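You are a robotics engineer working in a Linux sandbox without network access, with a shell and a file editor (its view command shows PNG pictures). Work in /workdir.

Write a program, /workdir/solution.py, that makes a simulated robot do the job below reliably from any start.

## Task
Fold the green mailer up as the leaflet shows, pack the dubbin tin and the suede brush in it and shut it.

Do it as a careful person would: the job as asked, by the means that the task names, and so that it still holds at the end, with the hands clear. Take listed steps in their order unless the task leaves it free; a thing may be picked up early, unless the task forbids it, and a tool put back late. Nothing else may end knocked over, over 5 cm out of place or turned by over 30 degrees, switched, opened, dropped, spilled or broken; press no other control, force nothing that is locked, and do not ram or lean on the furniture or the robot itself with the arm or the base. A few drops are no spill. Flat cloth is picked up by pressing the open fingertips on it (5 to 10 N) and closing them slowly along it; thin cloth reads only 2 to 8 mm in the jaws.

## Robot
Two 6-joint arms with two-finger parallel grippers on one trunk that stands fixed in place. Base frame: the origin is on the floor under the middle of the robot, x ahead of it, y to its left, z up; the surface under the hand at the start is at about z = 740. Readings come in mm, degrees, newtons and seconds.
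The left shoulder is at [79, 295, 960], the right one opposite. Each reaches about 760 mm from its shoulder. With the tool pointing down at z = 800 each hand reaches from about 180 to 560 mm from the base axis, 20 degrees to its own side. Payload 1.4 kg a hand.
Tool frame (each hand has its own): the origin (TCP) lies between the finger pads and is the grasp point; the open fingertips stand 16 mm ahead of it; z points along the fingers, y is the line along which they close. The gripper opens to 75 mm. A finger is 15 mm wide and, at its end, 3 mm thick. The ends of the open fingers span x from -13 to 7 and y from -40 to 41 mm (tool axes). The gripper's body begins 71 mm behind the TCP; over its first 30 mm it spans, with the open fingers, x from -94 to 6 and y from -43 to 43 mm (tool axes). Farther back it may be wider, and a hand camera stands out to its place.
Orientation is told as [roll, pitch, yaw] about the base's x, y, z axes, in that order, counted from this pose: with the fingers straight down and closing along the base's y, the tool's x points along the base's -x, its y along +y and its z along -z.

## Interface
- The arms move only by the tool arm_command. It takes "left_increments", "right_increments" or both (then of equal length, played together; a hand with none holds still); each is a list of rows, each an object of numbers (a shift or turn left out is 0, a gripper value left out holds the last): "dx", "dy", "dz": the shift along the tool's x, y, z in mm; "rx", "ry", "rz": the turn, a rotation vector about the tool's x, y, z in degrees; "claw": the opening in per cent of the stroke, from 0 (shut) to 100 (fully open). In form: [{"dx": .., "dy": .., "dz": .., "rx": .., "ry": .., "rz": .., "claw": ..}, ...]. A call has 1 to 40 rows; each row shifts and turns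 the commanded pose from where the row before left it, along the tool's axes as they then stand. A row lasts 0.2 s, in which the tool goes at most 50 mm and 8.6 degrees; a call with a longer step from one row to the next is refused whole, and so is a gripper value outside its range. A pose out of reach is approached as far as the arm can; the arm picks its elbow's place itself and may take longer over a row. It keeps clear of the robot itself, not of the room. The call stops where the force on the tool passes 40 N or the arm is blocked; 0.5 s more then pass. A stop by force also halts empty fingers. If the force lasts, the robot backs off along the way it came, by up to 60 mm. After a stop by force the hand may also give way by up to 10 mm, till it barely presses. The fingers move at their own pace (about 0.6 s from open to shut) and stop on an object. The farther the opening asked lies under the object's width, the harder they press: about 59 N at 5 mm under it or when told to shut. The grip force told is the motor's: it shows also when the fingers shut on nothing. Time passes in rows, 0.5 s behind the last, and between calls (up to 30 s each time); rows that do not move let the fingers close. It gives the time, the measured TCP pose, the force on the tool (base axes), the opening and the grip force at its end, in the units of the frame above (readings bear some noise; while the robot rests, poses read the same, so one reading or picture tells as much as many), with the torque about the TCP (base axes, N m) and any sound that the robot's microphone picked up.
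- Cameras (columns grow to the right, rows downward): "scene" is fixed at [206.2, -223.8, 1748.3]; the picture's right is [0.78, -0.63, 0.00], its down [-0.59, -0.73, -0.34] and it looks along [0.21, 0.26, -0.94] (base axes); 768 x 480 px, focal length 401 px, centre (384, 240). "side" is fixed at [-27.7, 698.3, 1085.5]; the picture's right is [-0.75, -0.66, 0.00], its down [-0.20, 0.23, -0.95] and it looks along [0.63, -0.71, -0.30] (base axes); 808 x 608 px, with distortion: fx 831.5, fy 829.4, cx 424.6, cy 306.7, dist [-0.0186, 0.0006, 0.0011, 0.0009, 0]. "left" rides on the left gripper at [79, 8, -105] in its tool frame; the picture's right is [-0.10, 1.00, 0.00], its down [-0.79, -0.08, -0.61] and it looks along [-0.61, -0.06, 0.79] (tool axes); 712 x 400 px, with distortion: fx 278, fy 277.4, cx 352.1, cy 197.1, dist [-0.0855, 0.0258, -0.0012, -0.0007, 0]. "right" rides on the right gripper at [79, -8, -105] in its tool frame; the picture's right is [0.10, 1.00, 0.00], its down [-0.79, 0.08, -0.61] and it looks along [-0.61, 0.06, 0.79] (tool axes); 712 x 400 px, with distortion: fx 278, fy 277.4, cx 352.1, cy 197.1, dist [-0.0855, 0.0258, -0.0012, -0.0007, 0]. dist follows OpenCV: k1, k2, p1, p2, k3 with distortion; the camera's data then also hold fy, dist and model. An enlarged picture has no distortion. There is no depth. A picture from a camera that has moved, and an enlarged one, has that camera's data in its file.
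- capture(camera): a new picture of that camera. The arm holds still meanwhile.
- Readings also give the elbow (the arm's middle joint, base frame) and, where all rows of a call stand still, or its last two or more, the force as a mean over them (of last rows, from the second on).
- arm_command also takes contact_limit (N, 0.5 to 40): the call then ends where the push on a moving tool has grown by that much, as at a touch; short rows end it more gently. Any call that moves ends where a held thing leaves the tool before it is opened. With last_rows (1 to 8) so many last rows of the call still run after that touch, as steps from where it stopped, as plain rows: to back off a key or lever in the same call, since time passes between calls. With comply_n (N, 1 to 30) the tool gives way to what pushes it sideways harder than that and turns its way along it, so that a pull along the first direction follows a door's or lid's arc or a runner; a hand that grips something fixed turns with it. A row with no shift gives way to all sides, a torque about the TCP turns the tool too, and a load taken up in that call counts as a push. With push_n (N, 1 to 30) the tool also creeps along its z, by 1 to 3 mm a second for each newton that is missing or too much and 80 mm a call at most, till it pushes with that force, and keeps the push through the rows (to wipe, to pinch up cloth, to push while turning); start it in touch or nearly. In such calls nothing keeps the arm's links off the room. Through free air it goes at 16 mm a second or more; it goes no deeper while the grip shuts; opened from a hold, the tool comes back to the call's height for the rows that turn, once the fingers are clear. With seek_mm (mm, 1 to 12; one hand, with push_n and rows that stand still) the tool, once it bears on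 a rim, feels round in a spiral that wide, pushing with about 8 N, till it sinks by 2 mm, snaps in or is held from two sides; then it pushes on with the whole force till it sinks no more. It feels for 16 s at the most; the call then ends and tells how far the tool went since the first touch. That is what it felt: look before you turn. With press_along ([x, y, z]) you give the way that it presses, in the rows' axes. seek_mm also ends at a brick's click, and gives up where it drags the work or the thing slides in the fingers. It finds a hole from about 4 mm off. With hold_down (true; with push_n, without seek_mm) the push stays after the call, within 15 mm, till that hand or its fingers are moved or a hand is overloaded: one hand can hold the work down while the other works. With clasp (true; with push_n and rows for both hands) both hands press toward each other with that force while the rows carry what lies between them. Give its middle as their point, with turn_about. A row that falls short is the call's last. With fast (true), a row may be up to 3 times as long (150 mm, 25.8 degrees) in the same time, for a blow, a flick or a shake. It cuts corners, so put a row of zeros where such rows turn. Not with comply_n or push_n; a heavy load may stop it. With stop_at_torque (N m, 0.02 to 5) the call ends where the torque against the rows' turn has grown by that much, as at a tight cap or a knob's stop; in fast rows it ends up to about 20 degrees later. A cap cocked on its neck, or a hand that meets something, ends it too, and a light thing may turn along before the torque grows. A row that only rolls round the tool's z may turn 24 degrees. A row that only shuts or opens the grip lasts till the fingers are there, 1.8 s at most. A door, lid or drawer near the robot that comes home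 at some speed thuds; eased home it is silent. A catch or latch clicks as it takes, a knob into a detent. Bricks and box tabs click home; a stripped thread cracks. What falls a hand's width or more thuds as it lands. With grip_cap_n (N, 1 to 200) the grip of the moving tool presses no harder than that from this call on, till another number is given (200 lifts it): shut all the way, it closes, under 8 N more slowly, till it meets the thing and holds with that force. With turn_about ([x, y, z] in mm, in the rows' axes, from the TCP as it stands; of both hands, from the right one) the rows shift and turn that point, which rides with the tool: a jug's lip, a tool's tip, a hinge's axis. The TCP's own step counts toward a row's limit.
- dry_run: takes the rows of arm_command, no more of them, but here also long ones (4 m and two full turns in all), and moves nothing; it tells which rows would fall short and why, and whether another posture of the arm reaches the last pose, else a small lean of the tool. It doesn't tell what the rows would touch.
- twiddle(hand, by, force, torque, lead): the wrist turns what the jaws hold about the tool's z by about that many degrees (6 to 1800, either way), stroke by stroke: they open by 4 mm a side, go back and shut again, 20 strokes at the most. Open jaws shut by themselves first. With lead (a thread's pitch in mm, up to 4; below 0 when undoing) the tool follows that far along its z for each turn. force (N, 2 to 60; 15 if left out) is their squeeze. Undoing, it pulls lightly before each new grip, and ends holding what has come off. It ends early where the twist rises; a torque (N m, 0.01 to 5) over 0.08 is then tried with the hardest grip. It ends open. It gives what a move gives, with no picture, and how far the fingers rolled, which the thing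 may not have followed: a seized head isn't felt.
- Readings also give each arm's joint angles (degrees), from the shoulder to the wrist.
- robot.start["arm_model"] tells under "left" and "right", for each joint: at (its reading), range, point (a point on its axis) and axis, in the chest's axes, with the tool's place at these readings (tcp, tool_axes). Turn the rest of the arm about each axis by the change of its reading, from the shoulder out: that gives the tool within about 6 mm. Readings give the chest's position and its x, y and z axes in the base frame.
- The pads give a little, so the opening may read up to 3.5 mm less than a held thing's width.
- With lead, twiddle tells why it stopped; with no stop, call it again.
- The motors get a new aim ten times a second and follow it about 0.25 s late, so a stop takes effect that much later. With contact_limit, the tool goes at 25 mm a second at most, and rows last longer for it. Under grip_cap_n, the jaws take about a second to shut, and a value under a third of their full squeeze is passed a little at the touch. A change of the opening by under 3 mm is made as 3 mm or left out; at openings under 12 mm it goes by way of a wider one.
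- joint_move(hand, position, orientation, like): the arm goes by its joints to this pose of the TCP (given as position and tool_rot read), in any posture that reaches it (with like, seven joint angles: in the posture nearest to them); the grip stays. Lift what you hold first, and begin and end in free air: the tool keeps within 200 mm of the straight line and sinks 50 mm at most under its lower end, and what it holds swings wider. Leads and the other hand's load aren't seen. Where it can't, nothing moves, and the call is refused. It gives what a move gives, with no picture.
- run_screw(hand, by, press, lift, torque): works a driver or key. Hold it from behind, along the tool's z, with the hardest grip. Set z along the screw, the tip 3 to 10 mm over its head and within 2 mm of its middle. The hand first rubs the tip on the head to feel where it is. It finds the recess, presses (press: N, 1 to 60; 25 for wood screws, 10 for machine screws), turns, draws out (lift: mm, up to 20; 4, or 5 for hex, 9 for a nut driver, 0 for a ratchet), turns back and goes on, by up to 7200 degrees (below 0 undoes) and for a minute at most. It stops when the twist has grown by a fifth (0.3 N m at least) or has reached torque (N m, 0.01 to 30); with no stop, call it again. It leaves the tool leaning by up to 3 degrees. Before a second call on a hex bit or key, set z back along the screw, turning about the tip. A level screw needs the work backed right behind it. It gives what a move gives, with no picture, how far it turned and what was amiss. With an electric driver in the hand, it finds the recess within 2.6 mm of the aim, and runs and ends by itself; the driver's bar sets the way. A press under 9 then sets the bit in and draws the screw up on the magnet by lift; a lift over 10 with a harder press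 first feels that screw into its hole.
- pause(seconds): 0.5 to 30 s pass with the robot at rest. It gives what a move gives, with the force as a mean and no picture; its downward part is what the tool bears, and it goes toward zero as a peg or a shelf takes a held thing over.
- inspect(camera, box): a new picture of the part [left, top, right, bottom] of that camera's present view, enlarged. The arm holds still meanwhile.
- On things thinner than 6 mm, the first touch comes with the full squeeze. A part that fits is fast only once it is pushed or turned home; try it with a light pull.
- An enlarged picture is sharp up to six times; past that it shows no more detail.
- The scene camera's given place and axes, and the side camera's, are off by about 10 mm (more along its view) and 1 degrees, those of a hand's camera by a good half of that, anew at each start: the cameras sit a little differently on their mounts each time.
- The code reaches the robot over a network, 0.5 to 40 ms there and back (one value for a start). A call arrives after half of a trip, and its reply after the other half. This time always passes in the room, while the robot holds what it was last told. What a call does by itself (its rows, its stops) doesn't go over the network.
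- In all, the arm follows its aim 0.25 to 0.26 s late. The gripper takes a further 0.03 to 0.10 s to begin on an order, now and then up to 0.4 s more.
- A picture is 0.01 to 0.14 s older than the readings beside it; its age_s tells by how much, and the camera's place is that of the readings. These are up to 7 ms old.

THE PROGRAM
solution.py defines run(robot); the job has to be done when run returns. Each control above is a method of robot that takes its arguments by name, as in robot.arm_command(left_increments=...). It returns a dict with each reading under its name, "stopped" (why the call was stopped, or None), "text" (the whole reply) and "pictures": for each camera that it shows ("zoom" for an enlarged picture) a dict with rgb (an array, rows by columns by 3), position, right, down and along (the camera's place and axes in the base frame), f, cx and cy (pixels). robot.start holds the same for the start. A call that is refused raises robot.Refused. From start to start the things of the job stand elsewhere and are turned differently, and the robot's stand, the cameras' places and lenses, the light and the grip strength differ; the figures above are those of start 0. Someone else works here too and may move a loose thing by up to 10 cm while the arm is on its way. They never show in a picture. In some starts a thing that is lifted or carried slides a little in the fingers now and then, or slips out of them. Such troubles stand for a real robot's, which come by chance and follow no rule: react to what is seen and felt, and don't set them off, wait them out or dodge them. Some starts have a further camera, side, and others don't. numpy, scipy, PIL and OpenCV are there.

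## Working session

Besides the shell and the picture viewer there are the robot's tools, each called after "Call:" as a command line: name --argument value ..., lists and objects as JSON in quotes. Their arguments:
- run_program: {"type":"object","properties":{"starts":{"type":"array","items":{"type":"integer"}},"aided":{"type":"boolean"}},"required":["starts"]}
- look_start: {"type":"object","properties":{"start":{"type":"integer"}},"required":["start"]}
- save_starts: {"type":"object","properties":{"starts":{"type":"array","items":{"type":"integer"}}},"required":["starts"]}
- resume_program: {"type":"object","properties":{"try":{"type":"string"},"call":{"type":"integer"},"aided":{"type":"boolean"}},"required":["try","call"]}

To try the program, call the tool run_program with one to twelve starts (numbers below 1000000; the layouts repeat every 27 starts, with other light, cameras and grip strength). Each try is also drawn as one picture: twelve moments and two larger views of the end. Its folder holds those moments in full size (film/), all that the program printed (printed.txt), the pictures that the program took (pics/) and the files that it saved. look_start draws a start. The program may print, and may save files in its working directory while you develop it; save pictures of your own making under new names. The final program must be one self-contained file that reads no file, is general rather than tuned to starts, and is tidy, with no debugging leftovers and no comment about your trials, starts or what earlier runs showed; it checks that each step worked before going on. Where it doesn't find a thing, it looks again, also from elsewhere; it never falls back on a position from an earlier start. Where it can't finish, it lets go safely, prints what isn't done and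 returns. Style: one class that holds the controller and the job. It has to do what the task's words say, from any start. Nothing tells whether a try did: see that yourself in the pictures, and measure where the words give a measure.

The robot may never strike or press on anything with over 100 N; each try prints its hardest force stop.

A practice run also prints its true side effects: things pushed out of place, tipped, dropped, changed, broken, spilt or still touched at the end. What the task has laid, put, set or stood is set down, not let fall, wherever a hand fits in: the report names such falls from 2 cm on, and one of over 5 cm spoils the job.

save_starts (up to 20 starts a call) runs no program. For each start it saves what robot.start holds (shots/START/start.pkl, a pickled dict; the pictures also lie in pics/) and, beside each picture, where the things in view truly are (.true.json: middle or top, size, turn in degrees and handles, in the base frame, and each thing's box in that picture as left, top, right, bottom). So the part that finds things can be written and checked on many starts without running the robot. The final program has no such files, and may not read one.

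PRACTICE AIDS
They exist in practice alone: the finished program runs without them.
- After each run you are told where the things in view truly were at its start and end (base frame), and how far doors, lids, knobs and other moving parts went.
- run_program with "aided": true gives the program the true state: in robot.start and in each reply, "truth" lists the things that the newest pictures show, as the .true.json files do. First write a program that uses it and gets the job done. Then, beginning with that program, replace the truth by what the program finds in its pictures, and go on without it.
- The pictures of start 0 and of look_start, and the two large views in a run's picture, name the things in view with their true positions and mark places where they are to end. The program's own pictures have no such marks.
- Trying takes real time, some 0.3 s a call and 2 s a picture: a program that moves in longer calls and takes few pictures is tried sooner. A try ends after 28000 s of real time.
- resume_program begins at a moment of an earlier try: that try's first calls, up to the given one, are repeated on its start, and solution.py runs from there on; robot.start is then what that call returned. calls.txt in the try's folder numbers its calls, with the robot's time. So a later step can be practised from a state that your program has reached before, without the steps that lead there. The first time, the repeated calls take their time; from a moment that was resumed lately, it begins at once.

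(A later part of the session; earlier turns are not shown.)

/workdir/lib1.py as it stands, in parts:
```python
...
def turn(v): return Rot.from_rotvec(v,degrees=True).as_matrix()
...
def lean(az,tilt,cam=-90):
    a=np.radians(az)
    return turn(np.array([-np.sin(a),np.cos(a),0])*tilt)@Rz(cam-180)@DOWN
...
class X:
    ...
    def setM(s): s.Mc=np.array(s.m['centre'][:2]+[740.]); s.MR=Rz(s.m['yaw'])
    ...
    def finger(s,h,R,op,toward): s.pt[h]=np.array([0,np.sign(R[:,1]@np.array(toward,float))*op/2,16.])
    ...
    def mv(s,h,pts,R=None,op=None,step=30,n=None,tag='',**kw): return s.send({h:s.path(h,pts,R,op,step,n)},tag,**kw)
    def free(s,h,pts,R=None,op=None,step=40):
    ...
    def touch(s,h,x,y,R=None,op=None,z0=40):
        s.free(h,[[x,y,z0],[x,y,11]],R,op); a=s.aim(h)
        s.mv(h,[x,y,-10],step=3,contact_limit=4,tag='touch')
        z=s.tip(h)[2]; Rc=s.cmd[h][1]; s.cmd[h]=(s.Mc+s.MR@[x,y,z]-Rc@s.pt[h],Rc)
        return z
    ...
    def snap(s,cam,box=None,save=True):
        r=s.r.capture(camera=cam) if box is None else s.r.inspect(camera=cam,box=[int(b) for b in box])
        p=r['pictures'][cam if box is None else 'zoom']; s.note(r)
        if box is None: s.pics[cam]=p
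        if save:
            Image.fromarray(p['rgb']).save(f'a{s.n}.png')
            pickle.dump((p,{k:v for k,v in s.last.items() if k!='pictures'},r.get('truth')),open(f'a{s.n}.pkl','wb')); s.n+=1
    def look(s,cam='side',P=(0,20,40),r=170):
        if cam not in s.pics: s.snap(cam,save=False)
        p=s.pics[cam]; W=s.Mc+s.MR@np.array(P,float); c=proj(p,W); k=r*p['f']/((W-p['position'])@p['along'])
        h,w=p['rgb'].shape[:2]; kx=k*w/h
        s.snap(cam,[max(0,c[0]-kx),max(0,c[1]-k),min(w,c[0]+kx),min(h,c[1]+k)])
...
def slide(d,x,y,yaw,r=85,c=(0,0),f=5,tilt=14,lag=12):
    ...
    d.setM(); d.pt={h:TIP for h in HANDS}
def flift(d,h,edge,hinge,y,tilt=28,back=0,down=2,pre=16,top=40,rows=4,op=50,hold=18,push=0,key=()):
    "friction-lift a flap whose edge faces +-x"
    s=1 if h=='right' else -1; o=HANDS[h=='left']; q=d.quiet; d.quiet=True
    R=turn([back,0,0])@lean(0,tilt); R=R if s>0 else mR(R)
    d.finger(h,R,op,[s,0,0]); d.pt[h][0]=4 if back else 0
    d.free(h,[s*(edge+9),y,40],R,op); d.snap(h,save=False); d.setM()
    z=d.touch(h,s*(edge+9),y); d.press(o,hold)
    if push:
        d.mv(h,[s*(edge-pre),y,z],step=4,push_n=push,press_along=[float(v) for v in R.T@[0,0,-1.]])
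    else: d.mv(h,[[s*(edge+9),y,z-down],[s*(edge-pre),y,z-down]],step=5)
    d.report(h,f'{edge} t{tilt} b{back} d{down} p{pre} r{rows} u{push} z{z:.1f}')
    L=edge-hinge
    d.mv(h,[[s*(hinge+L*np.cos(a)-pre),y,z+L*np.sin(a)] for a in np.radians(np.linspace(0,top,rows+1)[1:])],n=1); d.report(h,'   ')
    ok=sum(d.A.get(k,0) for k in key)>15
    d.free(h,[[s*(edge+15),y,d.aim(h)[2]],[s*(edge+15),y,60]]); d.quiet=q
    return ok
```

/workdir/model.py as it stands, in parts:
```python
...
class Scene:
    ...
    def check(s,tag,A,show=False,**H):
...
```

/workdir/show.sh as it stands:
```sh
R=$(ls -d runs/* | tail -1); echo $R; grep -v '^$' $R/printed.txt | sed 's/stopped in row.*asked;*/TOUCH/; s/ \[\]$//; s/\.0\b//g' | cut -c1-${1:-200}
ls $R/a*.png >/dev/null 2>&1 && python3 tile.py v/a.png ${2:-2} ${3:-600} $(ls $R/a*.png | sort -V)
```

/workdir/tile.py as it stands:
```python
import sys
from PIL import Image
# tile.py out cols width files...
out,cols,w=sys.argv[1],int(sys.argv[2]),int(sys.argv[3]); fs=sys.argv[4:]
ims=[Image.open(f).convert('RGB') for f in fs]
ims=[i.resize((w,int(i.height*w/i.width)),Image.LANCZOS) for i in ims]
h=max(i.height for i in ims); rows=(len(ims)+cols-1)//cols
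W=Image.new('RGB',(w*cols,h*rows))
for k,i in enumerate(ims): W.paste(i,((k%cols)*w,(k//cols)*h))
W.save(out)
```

Call:
run_program --starts '[9]' --aided true

```text
start 9: the program ran to its end; ended at 191 s after 165 calls; force stops 0; side effects: none; picture: runs/019_start9/film.png
truly, at the start (base frame, mm): green mailer middle [351.0, 6.0, 741.0], turned -82.0 degrees; dubbin tin middle [469.0, 288.0, 750.0], turned 106.0 degrees; green mailer inside top [355.0, 6.0, 743.0], turned -82.0 degrees; suede brush middle [564.0, -205.0, 752.0], turned 164.0 degrees; boot stud middle [458.0, -600.0, 870.0], turned -90.0 degrees; worn stud middle [502.0, -600.0, 866.0], turned -90.0 degrees; green mailer left wall top middle [331.0, 145.0, 741.0], turned to 0.0 degrees (shut 90.0, open 0.0); green mailer left inner wall middle [327.0, 172.0, 741.0], turned to 0.0 degrees (shut 90.0, open 0.0); green mailer left outer wall middle [335.0, 118.0, 741.0], turned to -0.0 degrees (shut 90.0, open 0.0); green mailer left back ear middle [412.0, 124.0, 741.0], turned to 0.0 degrees (shut 90.0, open 0.0); scrap tray middle [410.0, -465.0, 752.0], turned -90.0 degrees; green mailer left front ear middle [260.0, 102.0, 741.0], turned to -0.0 degrees (shut 90.0, open 0.0); green mailer left lid wing middle [492.0, 121.0, 741.0], turned to 0.0 degrees (shut 90.0, open 0.0); green mailer back wall middle [429.0, 17.0, 741.0], turned to -0.0 degrees (shut 90.0, open 0.0); green mailer front wall middle [274.0, -5.0, 741.0], turned to 0.0 degrees (shut 90.0, open 0.0); green mailer lid middle [504.0, 28.0, 741.0], turned to -0.0 degrees (shut 90.0, open 0.0)
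truly, at the end (base frame, mm): green mailer middle [348.0, 96.0, 742.0], turned -78.0 degrees; dubbin tin middle [469.0, 288.0, 750.0], turned 106.0 degrees; green mailer inside top [352.0, 97.0, 743.0], turned -78.0 degrees; suede brush middle [564.0, -205.0, 752.0], turned 164.0 degrees; green mailer right inner wall middle [384.0, -69.0, 742.0], turned to 0.0 degrees (shut 90.0, open 0.0); green mailer right back ear middle [446.0, 6.0, 742.0], turned to 0.1 degrees (shut 90.0, open 0.0); green mailer right wall top middle [378.0, -42.0, 742.0], turned to -0.0 degrees (shut 90.0, open 0.0); green mailer right lid wing middle [521.0, 36.0, 742.0], turned to 0.0 degrees (shut 90.0, open 0.0); green mailer right outer wall middle [372.0, -15.0, 742.0], turned to 0.0 degrees (shut 90.0, open 0.0); green mailer right front ear middle [296.0, -26.0, 742.0], turned to 0.0 degrees (shut 90.0, open 0.0); green mailer back wall middle [425.0, 112.0, 742.0], turned to -0.0 degrees (shut 90.0, open 0.0); green mailer lid middle [499.0, 128.0, 742.0], turned to 0.0 degrees (shut 90.0, open 0.0); green mailer tuck flap middle [570.0, 144.0, 742.0], turned to 0.0 degrees (shut 90.0, open 0.0); green mailer front wall middle [272.0, 79.0, 742.0], turned to 0.1 degrees (shut 90.0, open 0.0); green mailer left lid wing middle [481.0, 221.0, 742.0], turned to 0.0 degrees (shut 90.0, open 0.0); green mailer left back ear middle [400.0, 218.0, 742.0], turned to 0.0 degrees (shut 90.0, open 0.0)
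truly, parts that move: green mailer left wall top turns from 90 (shut) to 0 (open) degrees: 0 at the start, 0 to 0 on the way, -0 at the end; green mailer left inner wall turns from 90 (shut) to 0 (open) degrees: 0 at the start, 0 to 0 on the way, -0 at the end; green mailer left outer wall turns from 90 (shut) to 0 (open) degrees: -0 at the start, -0 to -0 on the way, 0 at the end; green mailer left back ear turns from 90 (shut) to 0 (open) degrees: 0 at the start, 0 to 0 on the way, 0 at the end; green mailer left front ear turns from 90 (shut) to 0 (open) degrees: -0 at the start, -0 to -0 on the way, 0 at the end; green mailer left lid wing turns from 90 (shut) to 0 (open) degrees: 0 at the start, 0 to 0 on the way, 0 at the end; green mailer back wall turns from 90 (shut) to 0 (open) degrees: -0 at the start, -0 to -0 on the way, -0 at the end; green mailer front wall turns from 90 (shut) to 0 (open) degrees: 0 at the start, 0 to 0.1 on the way, 0.1 at the end
```

```bash
cd /workdir && sh show.sh 200 3 500
```

```text
runs/019_start9
resync right [-5.8 -0.5  2.3] [ 0.4 -0.5  0.6]
slide l at 414 78 0.2 e(4 3 -0) F(-3 1 3) op0 | M=(376,1,741,-86,0) 
slide r at 382 -85 2.6 e(12 -6 1) F(-5 0 12) op0 |  
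touch l at -0 33 0.6 e(0 2 -11) F(-0 -1 0) op0 | M=(376,1,742,-86,0) stopped i
resync right [0.1 1.  5.2] [-0.3  0.2  0.2]
116.6 t28 b22 d1 p16 r4 u0 z2.6 r at 113 167 2 e(-12 -4 -0) F(6 -3 4) op50 | M=(376,0,741,-86,0)  other -3 -1 17
    r at 95 166 23.6 e(-4 -3 5) F(-0 -0 -2) op50 |   other -3 -0 17
resync right [ 3.   1.6 -4. ] [-1.1  0.4 -1. ]
resync right [-0.5 -1.4  5.4] [ 0.4 -0.4  0.4]
116.6 t28 b22 d3 p16 r4 u0 z2.9 r at 109 166 1.7 e(-8 -3 -2) F(5 -2 6) op50 | M=(377,-1,741,-84,0)  other -4 -0 12
    r at 93 165 23 e(-1 -2 5) F(0 0 -2) op50 | rw=1  other -4 -1 11
resync right [ 1.   0.3 -5.4] [-0.3  0.2 -0.5]
resync right [-0.3 -0.8  6.2] [ 0.3 -0.1  0.4]
116.6 t28 b22 d2 p16 r4 u5 z3.8 r at 106 166 3 e(-6 -3 1) F(2 -1 0) op50 | rw=0 M=(377,-3,741,-81,0)  other -3 -2 4
    r at 92 166 24.9 e(-1 -3 4) F(-0 0 -3) op50 | M=(377,-3,741,-80,0)  other -1 -1 4
resync right [ 0.1 -0.1 -5.8] [-0.4  0.2 -0.3]
resync right [-3.7  3.2  6.4] [1.1 0.8 1. ]
116.6 t10 b22 d3 p16 r4 u0 z1.6 r at 113 159 0.9 e(-12 4 -2) F(4 -4 2) op50 |  
    r at 95 161 22.5 e(-4 2 5) F(0 0 -1) op50 | M=(375,0,742,-78,0) 
resync right [ 2.5 -1.3 -4.2] [-0.9 -0.5 -1. ]
resync right [ 1.2 -0.9  6.1] [-0.2 -0.2  0.1]
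116.6 t28 b22 d3 p24 r4 u0 z2.9 r at 98 165 2.2 e(-5 -2 -2) F(4 -1 6) op50 | M=(371,6,742,-75,0) 
    r at 83 164 23 e(-0 -1 6) F(1 1 -1) op50 | M=(370,8,742,-74,0) 
resync right [-0.1  1.5 -4.9] [ 0.2  0.1 -0. ]
resync right [-1.4  0.8  5.9] [0.7 0.5 1.3]
133.4 t10 b0 d1 p16 r4 u0 z1.1 r at 121 70 0.9 e(-4 2 -1) F(1 -4 1) op50 | M=(367,17,742,-73,0) 
    r at 109 71 27.9 e(-3 1 4) F(-1 1 -1) op50 | M=(367,18,742,-73,0) 
133.4 t10 b0 d3 p16 r4 u0 z1.6 r at 125 70 0.6 e(-8 2 -2) F(2 -5 3) op50 | M=(365,23,742,-73,0) 
    r at 108 71 27.5 e(-2 1 5) F(0 -0 -1) op50 | M=(364,27,742,-73,0) 
resync right [ 1.7 -3.2  0.2] [-1.1 -0.5 -1.5]
133.4 t28 b0 d3 p16 r4 u0 z2.3 r at 127 74 1.3 e(-10 -2 -2) F(4 -2 6) op50 | M=(364,28,742,-72,0) 
    r at 107 73 27.9 e(-1 -1 6) F(-0 1 -2) op50 | M=(360,37,742,-72,0) 
189.8 t0 b0 d1 p16 r4 u0 z2.2 r at 175 2 2.9 e(-2 -2 -2) F(2 -4 3) op50 | M=(359,41,742,-72,0) 
    r at 163 2 33.1 e(-1 -2 3) F(1 1 -1) op50 |  
189.8 t0 b0 d3 p16 r4 u0 z3 r at 177 1 2.9 e(-4 -1 -3) F(3 -3 5) op50 | M=(356,56,742,-73,0) 
    r at 163 2 33.6 e(-2 -2 3) F(-0 -0 -1) op50 | M=(356,57,742,-73,0) 
189.8 t15 b0 d1 p16 r4 u0 z0.9 r at 176 1 1 e(-3 -1 -1) F(1 -3 1) op50 | M=(354,69,742,-74,0) 
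    r at 163 2 31.5 e(-2 -2 3) F(-1 0 -2) op50 | M=(354,70,742,-74,0) 
189.8 t15 b0 d3 p16 r4 u0 z0.8 r at 190 2 0.5 e(-16 -2 -3) F(5 -1 8) op50 |  
    r at 167 -1 31.2 e(-5 1 3) F(0 0 -2) op50 | M=(352,76,742,-75,0) 
189.8 t28 b0 d1 p16 r4 u0 z1.8 r at 180 0 2 e(-7 -0 -1) F(5 1 5) op50 | M=(351,83,742,-76,0) 
    r at 164 2 31.9 e(-2 -2 4) F(-0 -0 -2) op50 | M=(350,88,742,-77,0) 
189.8 t28 b0 d3 p16 r4 u0 z2 r at 192 -0 0.6 e(-18 0 -2) F(13 1 16) op50 |  
    r at 164 1 31.8 e(-3 -1 4) F(1 0 -2) op50 | M=(348,96,742,-78,0) 
END M=(348,96,742,-78,0)
```

```bash
cd /workdir && cat >> lib1.py <<'E'
def hold(d,h,x,y,R,f=20):
    q=d.quiet; d.quiet=True; d.pt[h]=TIP
    z=d.touch(h,x,y,R,0,40); d.quiet=q
    d.mv(h,[x,y,z],n=5,push_n=f,hold_down=True,press_along=[float(v) for v in R.T@[0,0,-1.]],tag='hold')
E
cat > e5.py <<'E'
def go(d):
    hold(d,'right',0,0,lean(-90,12),22)
    h='left'; R=lean(180,28); d.finger(h,R,50,[-1,0,0])
    z=d.touch(h,-198,0,R,50)
    d.mv(h,[[-198,0,z-2],[-174,0,z-2]],step=5); d.snap(h,save=False)
    d.look(P=(-190,0,5),r=16)
    for dz in (0,2,4,6,8,10,13,16):
        d.mv(h,[-174,0,z+dz],n=1)
        if dz in(4,8,16): d.look(P=(-190,0,5),r=16); d.snap(h,save=False)
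E
cat lib1.py e5.py > solution.py
```

```text
(no output)
```

Call:
run_program --starts '[9]' --aided true

```text
start 9: the program ran to its end; ended at 21 s after 25 calls; force stops 0; side effects: care box is still touched; picture: runs/020_start9/film.png
truly, at the start (base frame, mm): green mailer middle [351.0, 6.0, 741.0], turned -82.0 degrees; dubbin tin middle [469.0, 288.0, 750.0], turned 106.0 degrees; green mailer inside top [355.0, 6.0, 743.0], turned -82.0 degrees; suede brush middle [564.0, -205.0, 752.0], turned 164.0 degrees; boot stud middle [458.0, -600.0, 870.0], turned -90.0 degrees; worn stud middle [502.0, -600.0, 866.0], turned -90.0 degrees; green mailer left wall top middle [331.0, 145.0, 741.0], turned to 0.0 degrees (shut 90.0, open 0.0); green mailer left inner wall middle [327.0, 172.0, 741.0], turned to 0.0 degrees (shut 90.0, open 0.0); green mailer left outer wall middle [335.0, 118.0, 741.0], turned to -0.0 degrees (shut 90.0, open 0.0); green mailer left back ear middle [412.0, 124.0, 741.0], turned to 0.0 degrees (shut 90.0, open 0.0); scrap tray middle [410.0, -465.0, 752.0], turned -90.0 degrees; green mailer left front ear middle [260.0, 102.0, 741.0], turned to -0.0 degrees (shut 90.0, open 0.0); green mailer left lid wing middle [492.0, 121.0, 741.0], turned to 0.0 degrees (shut 90.0, open 0.0); green mailer back wall middle [429.0, 17.0, 741.0], turned to -0.0 degrees (shut 90.0, open 0.0); green mailer front wall middle [274.0, -5.0, 741.0], turned to 0.0 degrees (shut 90.0, open 0.0); green mailer lid middle [504.0, 28.0, 741.0], turned to -0.0 degrees (shut 90.0, open 0.0)
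truly, at the end (base frame, mm): green mailer middle [351.0, 6.0, 741.0], turned -82.0 degrees; dubbin tin middle [469.0, 288.0, 750.0], turned 106.0 degrees; green mailer inside top [355.0, 6.0, 743.0], turned -82.0 degrees; suede brush middle [564.0, -205.0, 752.0], turned 164.0 degrees; green mailer left inner wall middle [327.0, 172.0, 742.0], turned to -0.0 degrees (shut 90.0, open 0.0); green mailer left wall top middle [331.0, 145.0, 742.0], turned to 0.0 degrees (shut 90.0, open 0.0); green mailer left outer wall middle [335.0, 118.0, 742.0], turned to 0.0 degrees (shut 90.0, open 0.0); green mailer front wall middle [274.0, -5.0, 741.0], turned to 0.0 degrees (shut 90.0, open 0.0); green mailer back wall middle [429.0, 17.0, 741.0], turned to 0.0 degrees (shut 90.0, open 0.0); green mailer left front ear middle [260.0, 102.0, 741.0], turned to 0.0 degrees (shut 90.0, open 0.0); green mailer left back ear middle [412.0, 124.0, 741.0], turned to 0.0 degrees (shut 90.0, open 0.0); green mailer right outer wall middle [367.0, -106.0, 741.0], turned to 0.0 degrees (shut 90.0, open 0.0); green mailer right front ear middle [290.0, -112.0, 741.0], turned to 0.0 degrees (shut 90.0, open 0.0); green mailer right back ear middle [442.0, -90.0, 741.0], turned to 0.0 degrees (shut 90.0, open 0.0); green mailer right wall top middle [371.0, -134.0, 741.0], turned to -0.0 degrees (shut 90.0, open 0.0); green mailer lid middle [504.0, 28.0, 741.0], turned to -0.0 degrees (shut 90.0, open 0.0)
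truly, parts that move: green mailer left wall top turns from 90 (shut) to 0 (open) degrees: 0 at the start, 0 to 0 on the way, 0 at the end; green mailer left inner wall turns from 90 (shut) to 0 (open) degrees: 0 at the start, 0 to 0 on the way, -0 at the end; green mailer left outer wall turns from 90 (shut) to 0 (open) degrees: -0 at the start, -0 to -0 on the way, 0 at the end; green mailer left back ear turns from 90 (shut) to 0 (open) degrees: 0 at the start, 0 to 0 on the way, 0 at the end; green mailer left front ear turns from 90 (shut) to 0 (open) degrees: -0 at the start, -0 to -0 on the way, 0 at the end; green mailer left lid wing turns from 90 (shut) to 0 (open) degrees: 0 at the start, 0 to 0 on the way, 0 at the end; green mailer back wall turns from 90 (shut) to 0 (open) degrees: -0 at the start, -0 to -0 on the way, 0 at the end; green mailer front wall turns from 90 (shut) to 0 (open) degrees: 0 at the start, 0 to 0 on the way, 0 at the end
```

```bash
cd /workdir && sh show.sh 200 4 380
```

```text
runs/020_start9
hold r at -0 -2 2.3 e(0 2 4) F(2 -1 25) op0 | M=(351,6,741,-82,0) 
touch l at -198 -2 0.3 e(0 2 -10) F(-1 2 2) op50 |  stopped i other 2 -1 23
 l at -196 -4 -1.2 e(22 4 -0) F(-18 1 32) op50 |   other 2 -1 23
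 l at -196 -4 -0.8 e(22 4 1) F(-17 2 27) op50 |   other 2 -3 24
 l at -196 -3 -0.5 e(22 3 3) F(-14 4 19) op50 |   other 1 -3 24
 l at -190 -3 0.1 e(16 3 4) F(-6 1 3) op50 |   other 2 -1 21
 l at -190 -3 0.4 e(16 3 6) F(-5 1 1) op50 |   other 1 -2 23
 l at -189 -3 1.4 e(15 3 7) F(-5 2 2) op50 |   other 1 -2 23
 l at -179 -2 6.9 e(5 2 3) F(-0 1 0) op50 |   other 2 -2 22
 l at -177 0 9.6 e(3 -0 4) F(-1 -0 -1) op50 |   other 1 -2 23
 l at -176 1 12.9 e(2 -1 3) F(-1 -0 -1) op50 |   other 1 -2 23
END M=(351,6,741,-82,0)
```

View /workdir/v/a.png

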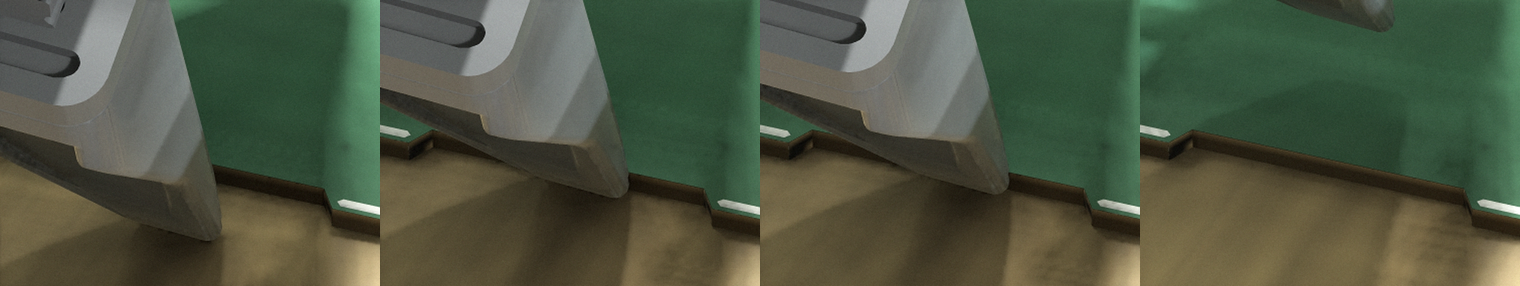

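```bash
cd /workdir
cat > e5.py <<'E'
def go(d):
    hold(d,'right',0,0,lean(-90,12),25)
    h='left'
    for tilt in (0,-8,8):
        R=lean(180,tilt); d.finger(h,R,50,[-1,0,0]); print('tilt',tilt)
        z=d.touch(h,-195,0,R,50)
        d.mv(h,[[-195,0,z-1],[-174,0,z-1]],step=5); d.snap(h,save=False)
        d.look(P=(-190,0,5),r=16)
        for dz in (2,4,7,10,16):
            d.mv(h,[-174,0,z+dz],n=1)
            if dz in(4,10): d.look(P=(-190,0,5),r=16); d.snap(h,save=False)
        d.free(h,[-205,0,20])
        if d.A['LT']+d.A['LI']>3: break
E
cat lib1.py e5.py > solution.py
```

```text
(no output)
```

Call:
run_program --starts '[9]' --aided true

```text
start 9: the program ran to its end; ended at 42 s after 54 calls; force stops 0; side effects: care box is still touched; picture: runs/021_start9/film.png
truly, at the start (base frame, mm): green mailer middle [351.0, 6.0, 741.0], turned -82.0 degrees; dubbin tin middle [469.0, 288.0, 750.0], turned 106.0 degrees; green mailer inside top [355.0, 6.0, 743.0], turned -82.0 degrees; suede brush middle [564.0, -205.0, 752.0], turned 164.0 degrees; boot stud middle [458.0, -600.0, 870.0], turned -90.0 degrees; worn stud middle [502.0, -600.0, 866.0], turned -90.0 degrees; green mailer left wall top middle [331.0, 145.0, 741.0], turned to 0.0 degrees (shut 90.0, open 0.0); green mailer left inner wall middle [327.0, 172.0, 741.0], turned to 0.0 degrees (shut 90.0, open 0.0); green mailer left outer wall middle [335.0, 118.0, 741.0], turned to -0.0 degrees (shut 90.0, open 0.0); green mailer left back ear middle [412.0, 124.0, 741.0], turned to 0.0 degrees (shut 90.0, open 0.0); scrap tray middle [410.0, -465.0, 752.0], turned -90.0 degrees; green mailer left front ear middle [260.0, 102.0, 741.0], turned to -0.0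 degrees (shut 90.0, open 0.0); green mailer left lid wing middle [492.0, 121.0, 741.0], turned to 0.0 degrees (shut 90.0, open 0.0); green mailer back wall middle [429.0, 17.0, 741.0], turned to -0.0 degrees (shut 90.0, open 0.0); green mailer front wall middle [274.0, -5.0, 741.0], turned to 0.0 degrees (shut 90.0, open 0.0); green mailer lid middle [504.0, 28.0, 741.0], turned to -0.0 degrees (shut 90.0, open 0.0)
truly, at the end (base frame, mm): green mailer middle [351.0, 6.0, 741.0], turned -82.0 degrees; dubbin tin middle [469.0, 288.0, 750.0], turned 106.0 degrees; green mailer inside top [355.0, 6.0, 743.0], turned -82.0 degrees; suede brush middle [564.0, -205.0, 752.0], turned 164.0 degrees; green mailer left inner wall middle [327.0, 172.0, 743.0], turned to 1.0 degrees (shut 90.0, open 0.0); green mailer left wall top middle [331.0, 145.0, 742.0], turned to 0.9 degrees (shut 90.0, open 0.0); green mailer front wall middle [274.0, -5.0, 741.0], turned to 0.0 degrees (shut 90.0, open 0.0); green mailer left outer wall middle [335.0, 118.0, 742.0], turned to 0.2 degrees (shut 90.0, open 0.0); green mailer back wall middle [429.0, 17.0, 741.0], turned to 0.0 degrees (shut 90.0, open 0.0); green mailer left front ear middle [260.0, 102.0, 741.0], turned to 0.0 degrees (shut 90.0, open 0.0); green mailer right outer wall middle [367.0, -106.0, 741.0], turned to 0.0 degrees (shut 90.0, open 0.0); green mailer left back ear middle [412.0, 124.0, 741.0], turned to 0.0 degrees (shut 90.0, open 0.0); green mailer right front ear middle [291.0, -112.0, 741.0], turned to 0.0 degrees (shut 90.0, open 0.0); green mailer right back ear middle [442.0, -90.0, 741.0], turned to 0.0 degrees (shut 90.0, open 0.0); green mailer right wall top middle [371.0, -134.0, 742.0], turned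 to -0.0 degrees (shut 90.0, open 0.0); green mailer lid middle [504.0, 28.0, 741.0], turned to -0.0 degrees (shut 90.0, open 0.0)
truly, parts that move: green mailer left wall top turns from 90 (shut) to 0 (open) degrees: 0 at the start, 0 to 3.4 on the way, 0.9 at the end; green mailer left inner wall turns from 90 (shut) to 0 (open) degrees: 0 at the start, 0 to 3 on the way, 1 at the end; green mailer left outer wall turns from 90 (shut) to 0 (open) degrees: -0 at the start, -0 to 3.6 on the way, 0.2 at the end; green mailer left back ear turns from 90 (shut) to 0 (open) degrees: 0 at the start, 0 to 0 on the way, 0 at the end; green mailer left front ear turns from 90 (shut) to 0 (open) degrees: -0 at the start, -0 to -0 on the way, 0 at the end; green mailer left lid wing turns from 90 (shut) to 0 (open) degrees: 0 at the start, 0 to 0 on the way, 0 at the end; green mailer back wall turns from 90 (shut) to 0 (open) degrees: -0 at the start, -0 to -0 on the way, 0 at the end; green mailer front wall turns from 90 (shut) to 0 (open) degrees: 0 at the start, 0 to 0 on the way, 0 at the end
```

```bash
cd /workdir && sh show.sh 200 3 400
```

```text
runs/021_start9
hold r at 0 -3 1.9 e(-0 3 4) F(1 -0 28) op0 | M=(351,6,741,-82,0) 
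tilt 0
touch l at -195 -1 2.2 e(0 1 -12) F(1 2 0) op50 |  stopped i other 3 -2 27
 l at -179 -1 3.3 e(5 1 -2) F(-2 -2 2) op50 |   other 1 -1 26
 l at -178 -0 3.7 e(4 0 1) F(-1 1 -1) op50 |   other 1 -1 26
 l at -176 1 5.2 e(2 -1 1) F(-0 1 -1) op50 |   other 1 -1 26
 l at -176 1 7.9 e(2 -1 1) F(-0 1 -2) op50 |   other 0 -0 26
 l at -175 1 11.2 e(1 -1 1) F(0 0 -1) op50 |   other 0 -1 27
 l at -175 2 16.4 e(1 -2 2) F(-1 1 -1) op50 |   other 1 -2 26
tilt -8
touch l at -195 -3 10.1 e(-0 3 -20) F(-1 -0 2) op50 |  stopped i other 3 -2 27
 l at -184 -1 11.5 e(10 1 -2) F(-2 1 2) op50 |   left hand out of reach, approached as far as the arm can: row 6 (row 6 the right forearm leant on something, up to 5 N other -0 -0 27
 l at -184 -1 11.8 e(10 1 0) F(-2 1 0) op50 |   the left forearm leant on something, up to 5 N other 1 -2 25
 l at -183 -1 12.3 e(9 1 2) F(-2 1 -2) op50 |   the left forearm leant on something, up to 5 N other 0 -1 24
 l at -183 -1 15.1 e(9 1 2) F(-1 1 -2) op50 |   the left forearm leant on something, up to 7 N other 1 -2 25
 l at -182 -1 17.2 e(8 1 3) F(-0 1 -2) op50 |   the left forearm leant on something, up to 6 N other 1 -3 24
 l at -180 1 24.3 e(6 -1 2) F(-1 1 -2) op50 |   the left forearm leant on something, up to 6 N other 2 -2 26
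tilt 8
resync left [-5.5  0.1  1.5] [ 0.4 -0.1  0.3]
touch l at -196 -1 -0.4 e(1 1 -10) F(1 3 4) op50 |  stopped i other 3 -2 26
 l at -192 -1 -0.4 e(18 1 -1) F(-7 0 7) op50 |   other 2 -2 26
 l at -192 -1 0.1 e(18 1 1) F(-7 0 -0) op50 |   other 2 -2 26
 l at -192 -0 0.7 e(18 0 3) F(-7 1 -2) op51 |   other 1 -1 26
 l at -192 -0 3.2 e(18 0 3) F(-5 1 -1) op50 | LO=2  other 2 -2 26
 l at -192 -0 6.5 e(18 0 3) F(-5 1 -2) op50 | LT=1 LI=1  other 2 -2 27
 l at -191 -0 12.5 e(17 0 3) F(-6 1 -2) op50 | LO=4 LT=3 LI=3  other 1 -2 26
END LT=1 LI=1 M=(351,6,741,-82,0)
```

View /workdir/v/a.png

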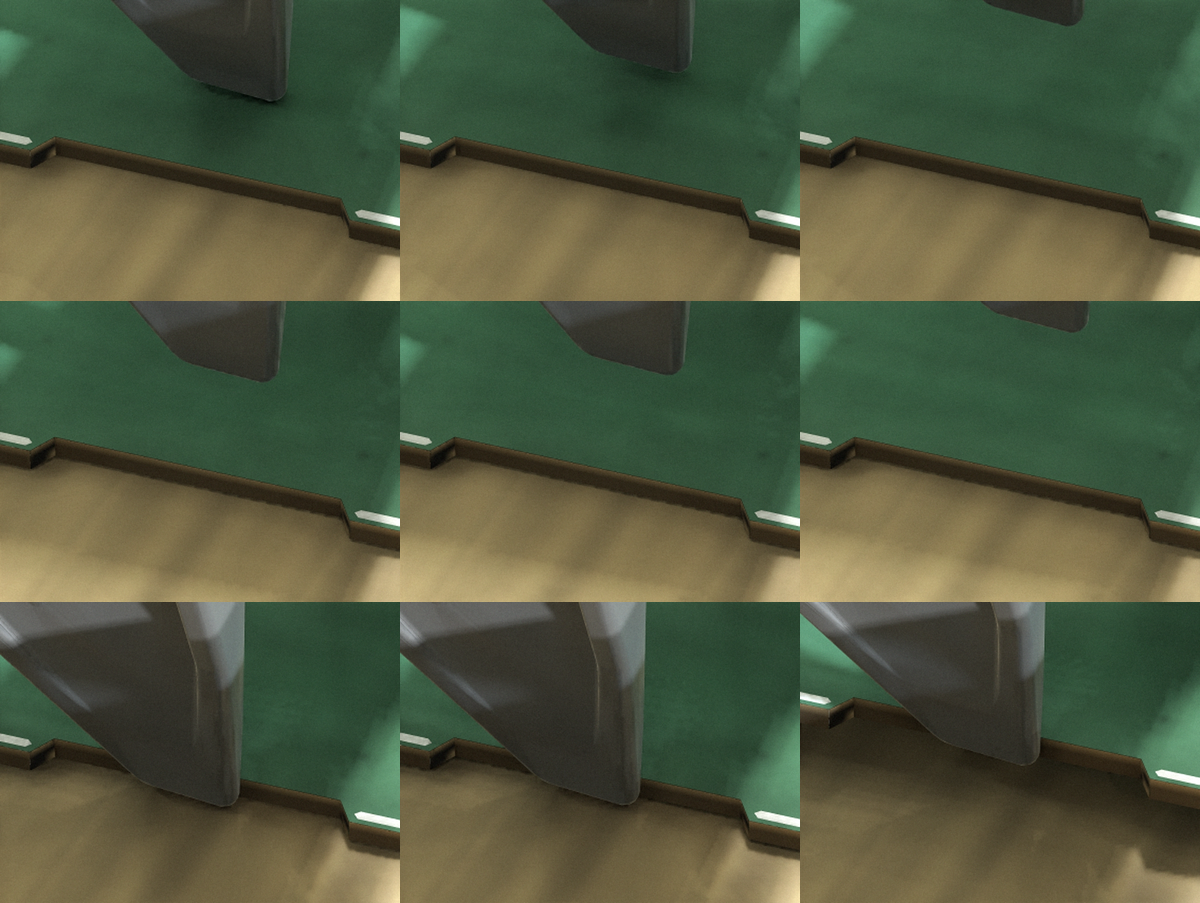

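```bash
cd /workdir
grep -n "" runs/021_start9/calls.txt | sed -n 24,34p; ls runs/021_start9 runs/021_start9/film runs/021_start9/pics | head -70 | tr '\n' ' '; python3 -c "
from model import *
S=Scene(351,6,-82)
S.check('b',{},1,right=([0,0,3],lean(-90,12),0),left=([-184,0,11],lean(180,-8),50,np.array([0,25,16])))
for i in (3,):
    p,l,t=pickle.load(open(f'runs/021_start9/a{i}.pkl','rb')); print(l['left_joint angles'],l['right_joint angles'],l['t'])
"
```

```text
24:24 23.6 s arm_command
25:25 23.6 s capture
26:26 23.6 s inspect
27:27 24.6 s arm_command
28:28 25.3 s arm_command
29:29 25.3 s inspect
30:30 25.6 s capture
31:31 26.4 s arm_command
32:32 27.1 s arm_command
33:33 27.1 s inspect
34:34 27.4 s capture
runs/021_start9: a0.pkl a0.png a1.pkl a1.png a2.pkl a2.png a3.pkl a3.png a4.pkl a4.png a5.pkl a5.png a6.pkl a6.png a7.pkl a7.png a8.pkl a8.png calls.txt film film.png pics printed.txt solution.py  runs/021_start9/film: 00_0s.png 01_6s.png 02_6s.png 03_12s.png 04_18s.png 05_24s.png 06_24s.png 07_29s.png 08_35s.png 09_40s.png 10_40s.png 11_42s.png  runs/021_start9/pics: 000_left.json 000_left.png 000_right.json 000_right.png 000_scene.json 000_scene.png 000_side.json 000_side.png 011_left.json 011_left.png 012_side.json 012_side.png 013_zoom.json 013_zoom.png 016_zoom.json 016_zoom.png 017_left.json 017_left.png 021_zoom.json 021_zoom.png 022_left.json 022_left.png 029_left.json 029_left.png 030_zoom.json 030_zoom.png 033_zoom.json 033_zoom.png 034_left.json b
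  r q=[46 45 93 32 97 37]  low=76body f+0/base:5 f-0/base:5
  l q=[ 26  36 111  38  97  34]  low=77body f-0/LO:2 f-0/LT:5 f+0/LI:9 f-0/LI:10
  LR [(11, 'wy', 'wy'), (13, 'wl', 'wy')]
[26.6, 36.2, 0.0, 110.5, 38.7, 97.1, 34.2] [45.9, 45.2, 0.0, 93.3, 32.6, 96.5, 37.0] 23.6
```

```bash
cd /workdir && python3 -c "
from PIL import Image
a=Image.open('runs/021_start9/film/05_24s.png'); print(a.size); b=Image.open('v/m.png'); print(b.size)
im=Image.new('RGB',(1260,330+a.size[1]*700//a.size[0])); im.paste(b,(0,0)); im.paste(a.resize((700,a.size[1]*700//a.size[0])),(0,330)); c=Image.open('runs/021_start9/pics/012_side.png').resize((560,421)); im.paste(c,(700,330)); im.save('v/b.png')"
```

```text
(640, 400)
(1260, 330)
```

View /workdir/v/b.png

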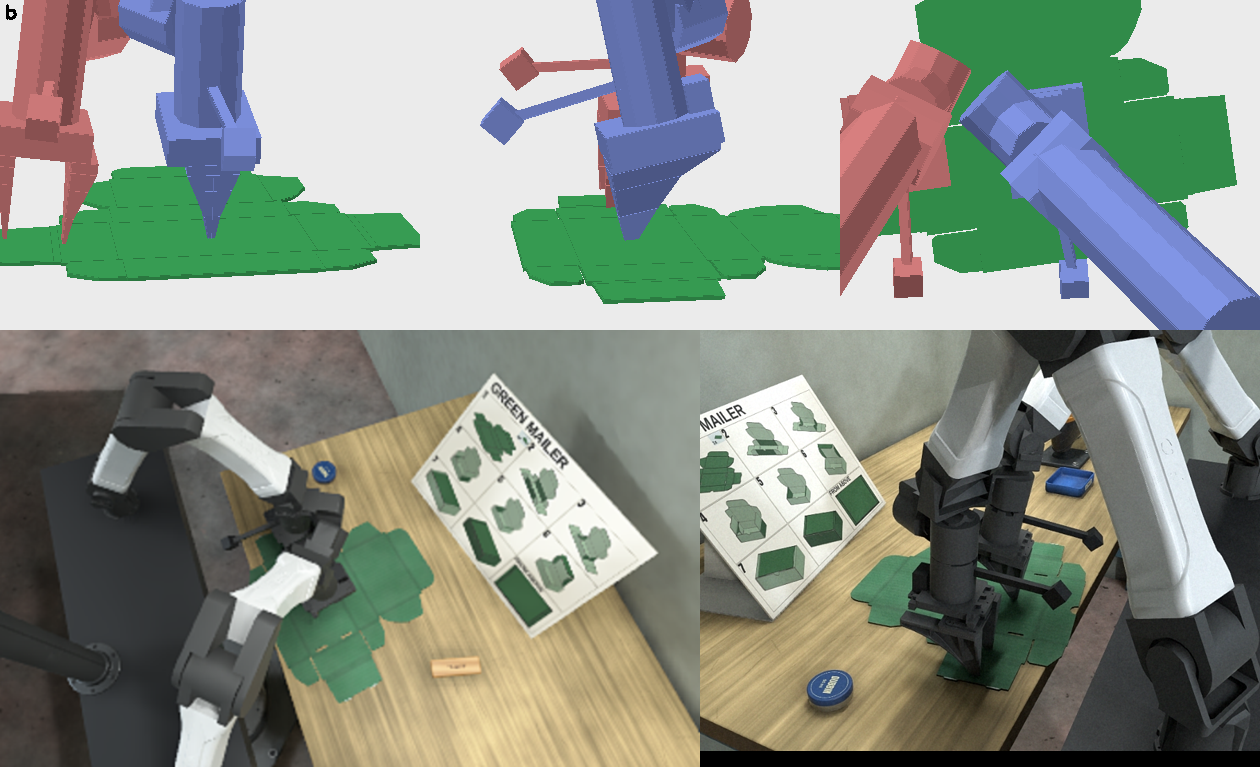

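```bash
cd /workdir && python3 - <<'E'
s=open('/workdir/lib1.py').read()
i=s.index('def flift'); j=s.index('def hold')
s=s[:i]+s[j:]+'''def flift(d,h,hinge,out,L,R0,top=48,follow=.5,pre=15,op=75,gap=7):
    "friction-lift a flap; hinge: point on its crease, out: its direction, R0: upright hand"
    out=np.array([*out,0.]); hinge=np.array([*hinge,0.]); up=np.array([0,0,1.]); ax=np.cross(up,out)
    R=turn(ax*10)@R0; d.finger(h,R,op,out); q=d.quiet; d.quiet=True
    p=hinge+out*(L+gap); z=d.touch(h,*p[:2],R,op); d.quiet=q
    d.mv(h,[p+up*(z-1),hinge+out*(L-pre)+up*(z-1)],[R,turn(ax*13)@R0],step=5,tag=f'z{z:.1f} load')
    A=np.linspace(0,top,7)[1:]; dr=lambda a:out*np.cos(np.radians(a))+up*np.sin(np.radians(a))
    d.mv(h,[hinge+up*z+dr(a)*L-dr(a*follow)*pre for a in A],[turn(ax*(13-a*follow))@R0 for a in A],n=1,tag='lift')
    d.mv(h,[hinge+up*z+dr(top)*(L+6),hinge+up*z+dr(top*.7)*(L+14)],turn(ax*10)@R0,step=8,tag='off')
    return z
'''
open('/workdir/lib1.py','w').write(s)
E
cat > e5.py <<'E'
def go(d):
    slide(d,380,0,-120,f=10,lag=22)
    d.free('right',[125,165,120],lean(0,10),75)
    hold(d,'left',0,30,lean(190,22),24)
    d.snap('right',save=False); d.setM()
    z=flift(d,'right',(76.8,165),(1,0),39.8,lean(0,0))
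    d.snap('right')
E
cat lib1.py e5.py > solution.py
```

```text
(no output)
```

Call:
run_program --starts '[9]' --aided true

```text
start 9: the program ran to its end; ended at 38 s after 30 calls; force stops 0; side effects: care box is still touched; picture: runs/022_start9/film.png
truly, at the start (base frame, mm): green mailer middle [351.0, 6.0, 741.0], turned -82.0 degrees; dubbin tin middle [469.0, 288.0, 750.0], turned 106.0 degrees; green mailer inside top [355.0, 6.0, 743.0], turned -82.0 degrees; suede brush middle [564.0, -205.0, 752.0], turned 164.0 degrees; boot stud middle [458.0, -600.0, 870.0], turned -90.0 degrees; worn stud middle [502.0, -600.0, 866.0], turned -90.0 degrees; green mailer left wall top middle [331.0, 145.0, 741.0], turned to 0.0 degrees (shut 90.0, open 0.0); green mailer left inner wall middle [327.0, 172.0, 741.0], turned to 0.0 degrees (shut 90.0, open 0.0); green mailer left outer wall middle [335.0, 118.0, 741.0], turned to -0.0 degrees (shut 90.0, open 0.0); green mailer left back ear middle [412.0, 124.0, 741.0], turned to 0.0 degrees (shut 90.0, open 0.0); scrap tray middle [410.0, -465.0, 752.0], turned -90.0 degrees; green mailer left front ear middle [260.0, 102.0, 741.0], turned to -0.0 degrees (shut 90.0, open 0.0); green mailer left lid wing middle [492.0, 121.0, 741.0], turned to 0.0 degrees (shut 90.0, open 0.0); green mailer back wall middle [429.0, 17.0, 741.0], turned to -0.0 degrees (shut 90.0, open 0.0); green mailer front wall middle [274.0, -5.0, 741.0], turned to 0.0 degrees (shut 90.0, open 0.0); green mailer lid middle [504.0, 28.0, 741.0], turned to -0.0 degrees (shut 90.0, open 0.0)
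truly, at the end (base frame, mm): green mailer middle [364.0, 6.0, 741.0], turned -92.0 degrees; dubbin tin middle [469.0, 288.0, 750.0], turned 106.0 degrees; green mailer inside top [368.0, 6.0, 743.0], turned -92.0 degrees; suede brush middle [564.0, -205.0, 752.0], turned 164.0 degrees; green mailer right lid wing middle [516.0, -94.0, 742.0], turned to 0.0 degrees (shut 90.0, open 0.0); green mailer back wall middle [442.0, 4.0, 742.0], turned to 0.0 degrees (shut 90.0, open 0.0); green mailer right back ear middle [437.0, -104.0, 742.0], turned to 0.0 degrees (shut 90.0, open 0.0); green mailer front wall middle [287.0, 9.0, 742.0], turned to 0.1 degrees (shut 90.0, open 0.0); green mailer lid middle [519.0, 1.0, 742.0], turned to -0.0 degrees (shut 90.0, open 0.0); green mailer left outer wall middle [369.0, 119.0, 742.0], turned to 0.0 degrees (shut 90.0, open 0.0); green mailer left back ear middle [445.0, 112.0, 742.0], turned to 0.1 degrees (shut 90.0, open 0.0); green mailer right outer wall middle [360.0, -107.0, 742.0], turned to 0.1 degrees (shut 90.0, open 0.0); green mailer tuck flap middle [591.0, -2.0, 742.0], turned to 0.0 degrees (shut 90.0, open 0.0); green mailer left wall top middle [370.0, 147.0, 742.0], turned to -0.0 degrees (shut 90.0, open 0.0); green mailer right wall top middle [359.0, -134.0, 742.0], turned to -0.0 degrees (shut 90.0, open 0.0); green mailer left front ear middle [292.0, 117.0, 742.0], turned to 0.0 degrees (shut 90.0, open 0.0)
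truly, parts that move: green mailer left wall top turns from 90 (shut) to 0 (open) degrees: 0 at the start, 0 to 0 on the way, -0 at the end; green mailer left inner wall turns from 90 (shut) to 0 (open) degrees: 0 at the start, 0 to 0 on the way, -0 at the end; green mailer left outer wall turns from 90 (shut) to 0 (open) degrees: -0 at the start, -0 to -0 on the way, 0 at the end; green mailer left back ear turns from 90 (shut) to 0 (open) degrees: 0 at the start, 0 to 0.1 on the way, 0.1 at the end; green mailer left front ear turns from 90 (shut) to 0 (open) degrees: -0 at the start, -0 to -0 on the way, 0 at the end; green mailer left lid wing turns from 90 (shut) to 0 (open) degrees: 0 at the start, 0 to 0 on the way, 0 at the end; green mailer back wall turns from 90 (shut) to 0 (open) degrees: -0 at the start, -0 to -0 on the way, 0 at the end; green mailer front wall turns from 90 (shut) to 0 (open) degrees: 0 at the start, 0 to 0.1 on the way, 0.1 at the end
```

```bash
cd /workdir && sh show.sh 200 3 400
```

```text
runs/022_start9
resync right [-5.3 -1.5  2.3] [ 0.  -0.6  0.5]
slide l at 404 80 0.8 e(25 -5 -0) F(-6 3 11) op0 | M=(364,8,741,-92,0) 
slide r at 358 -67 3 e(-26 -5 2) F(5 -0 10) op0 |  
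resync right [-2.6 -6.9  0.3] [-0.8  1.6 -0. ]
resync right [-2.6 -6.8  0.3] [-0.8  1.6 -0. ]
hold l at 0 25 -1.8 e(-0 5 3) F(-11 -1 28) op0 | M=(364,7,741,-92,0) 
resync right [-1.7 -5.1  1.5] [-0.2  1.1  0.4]
z0.9 load r at 118 167 0.7 e(-17 -2 -1) F(3 -1 3) op75 |   right hand out of reach, approached as far as the arm can: row 5 (row  other -10 -1 25
lift r at 118 167 0.9 e(-28 -2 23) F(2 3 5) op75 |   right hand out of reach, approached as far as the arm can: row 1 (row  other -10 0 23
off r at 132 164 0.9 e(-10 1 30) F(-2 6 6) op74 | M=(364,6,741,-92,0)  other -10 -1 23
END M=(364,6,741,-92,0)
```

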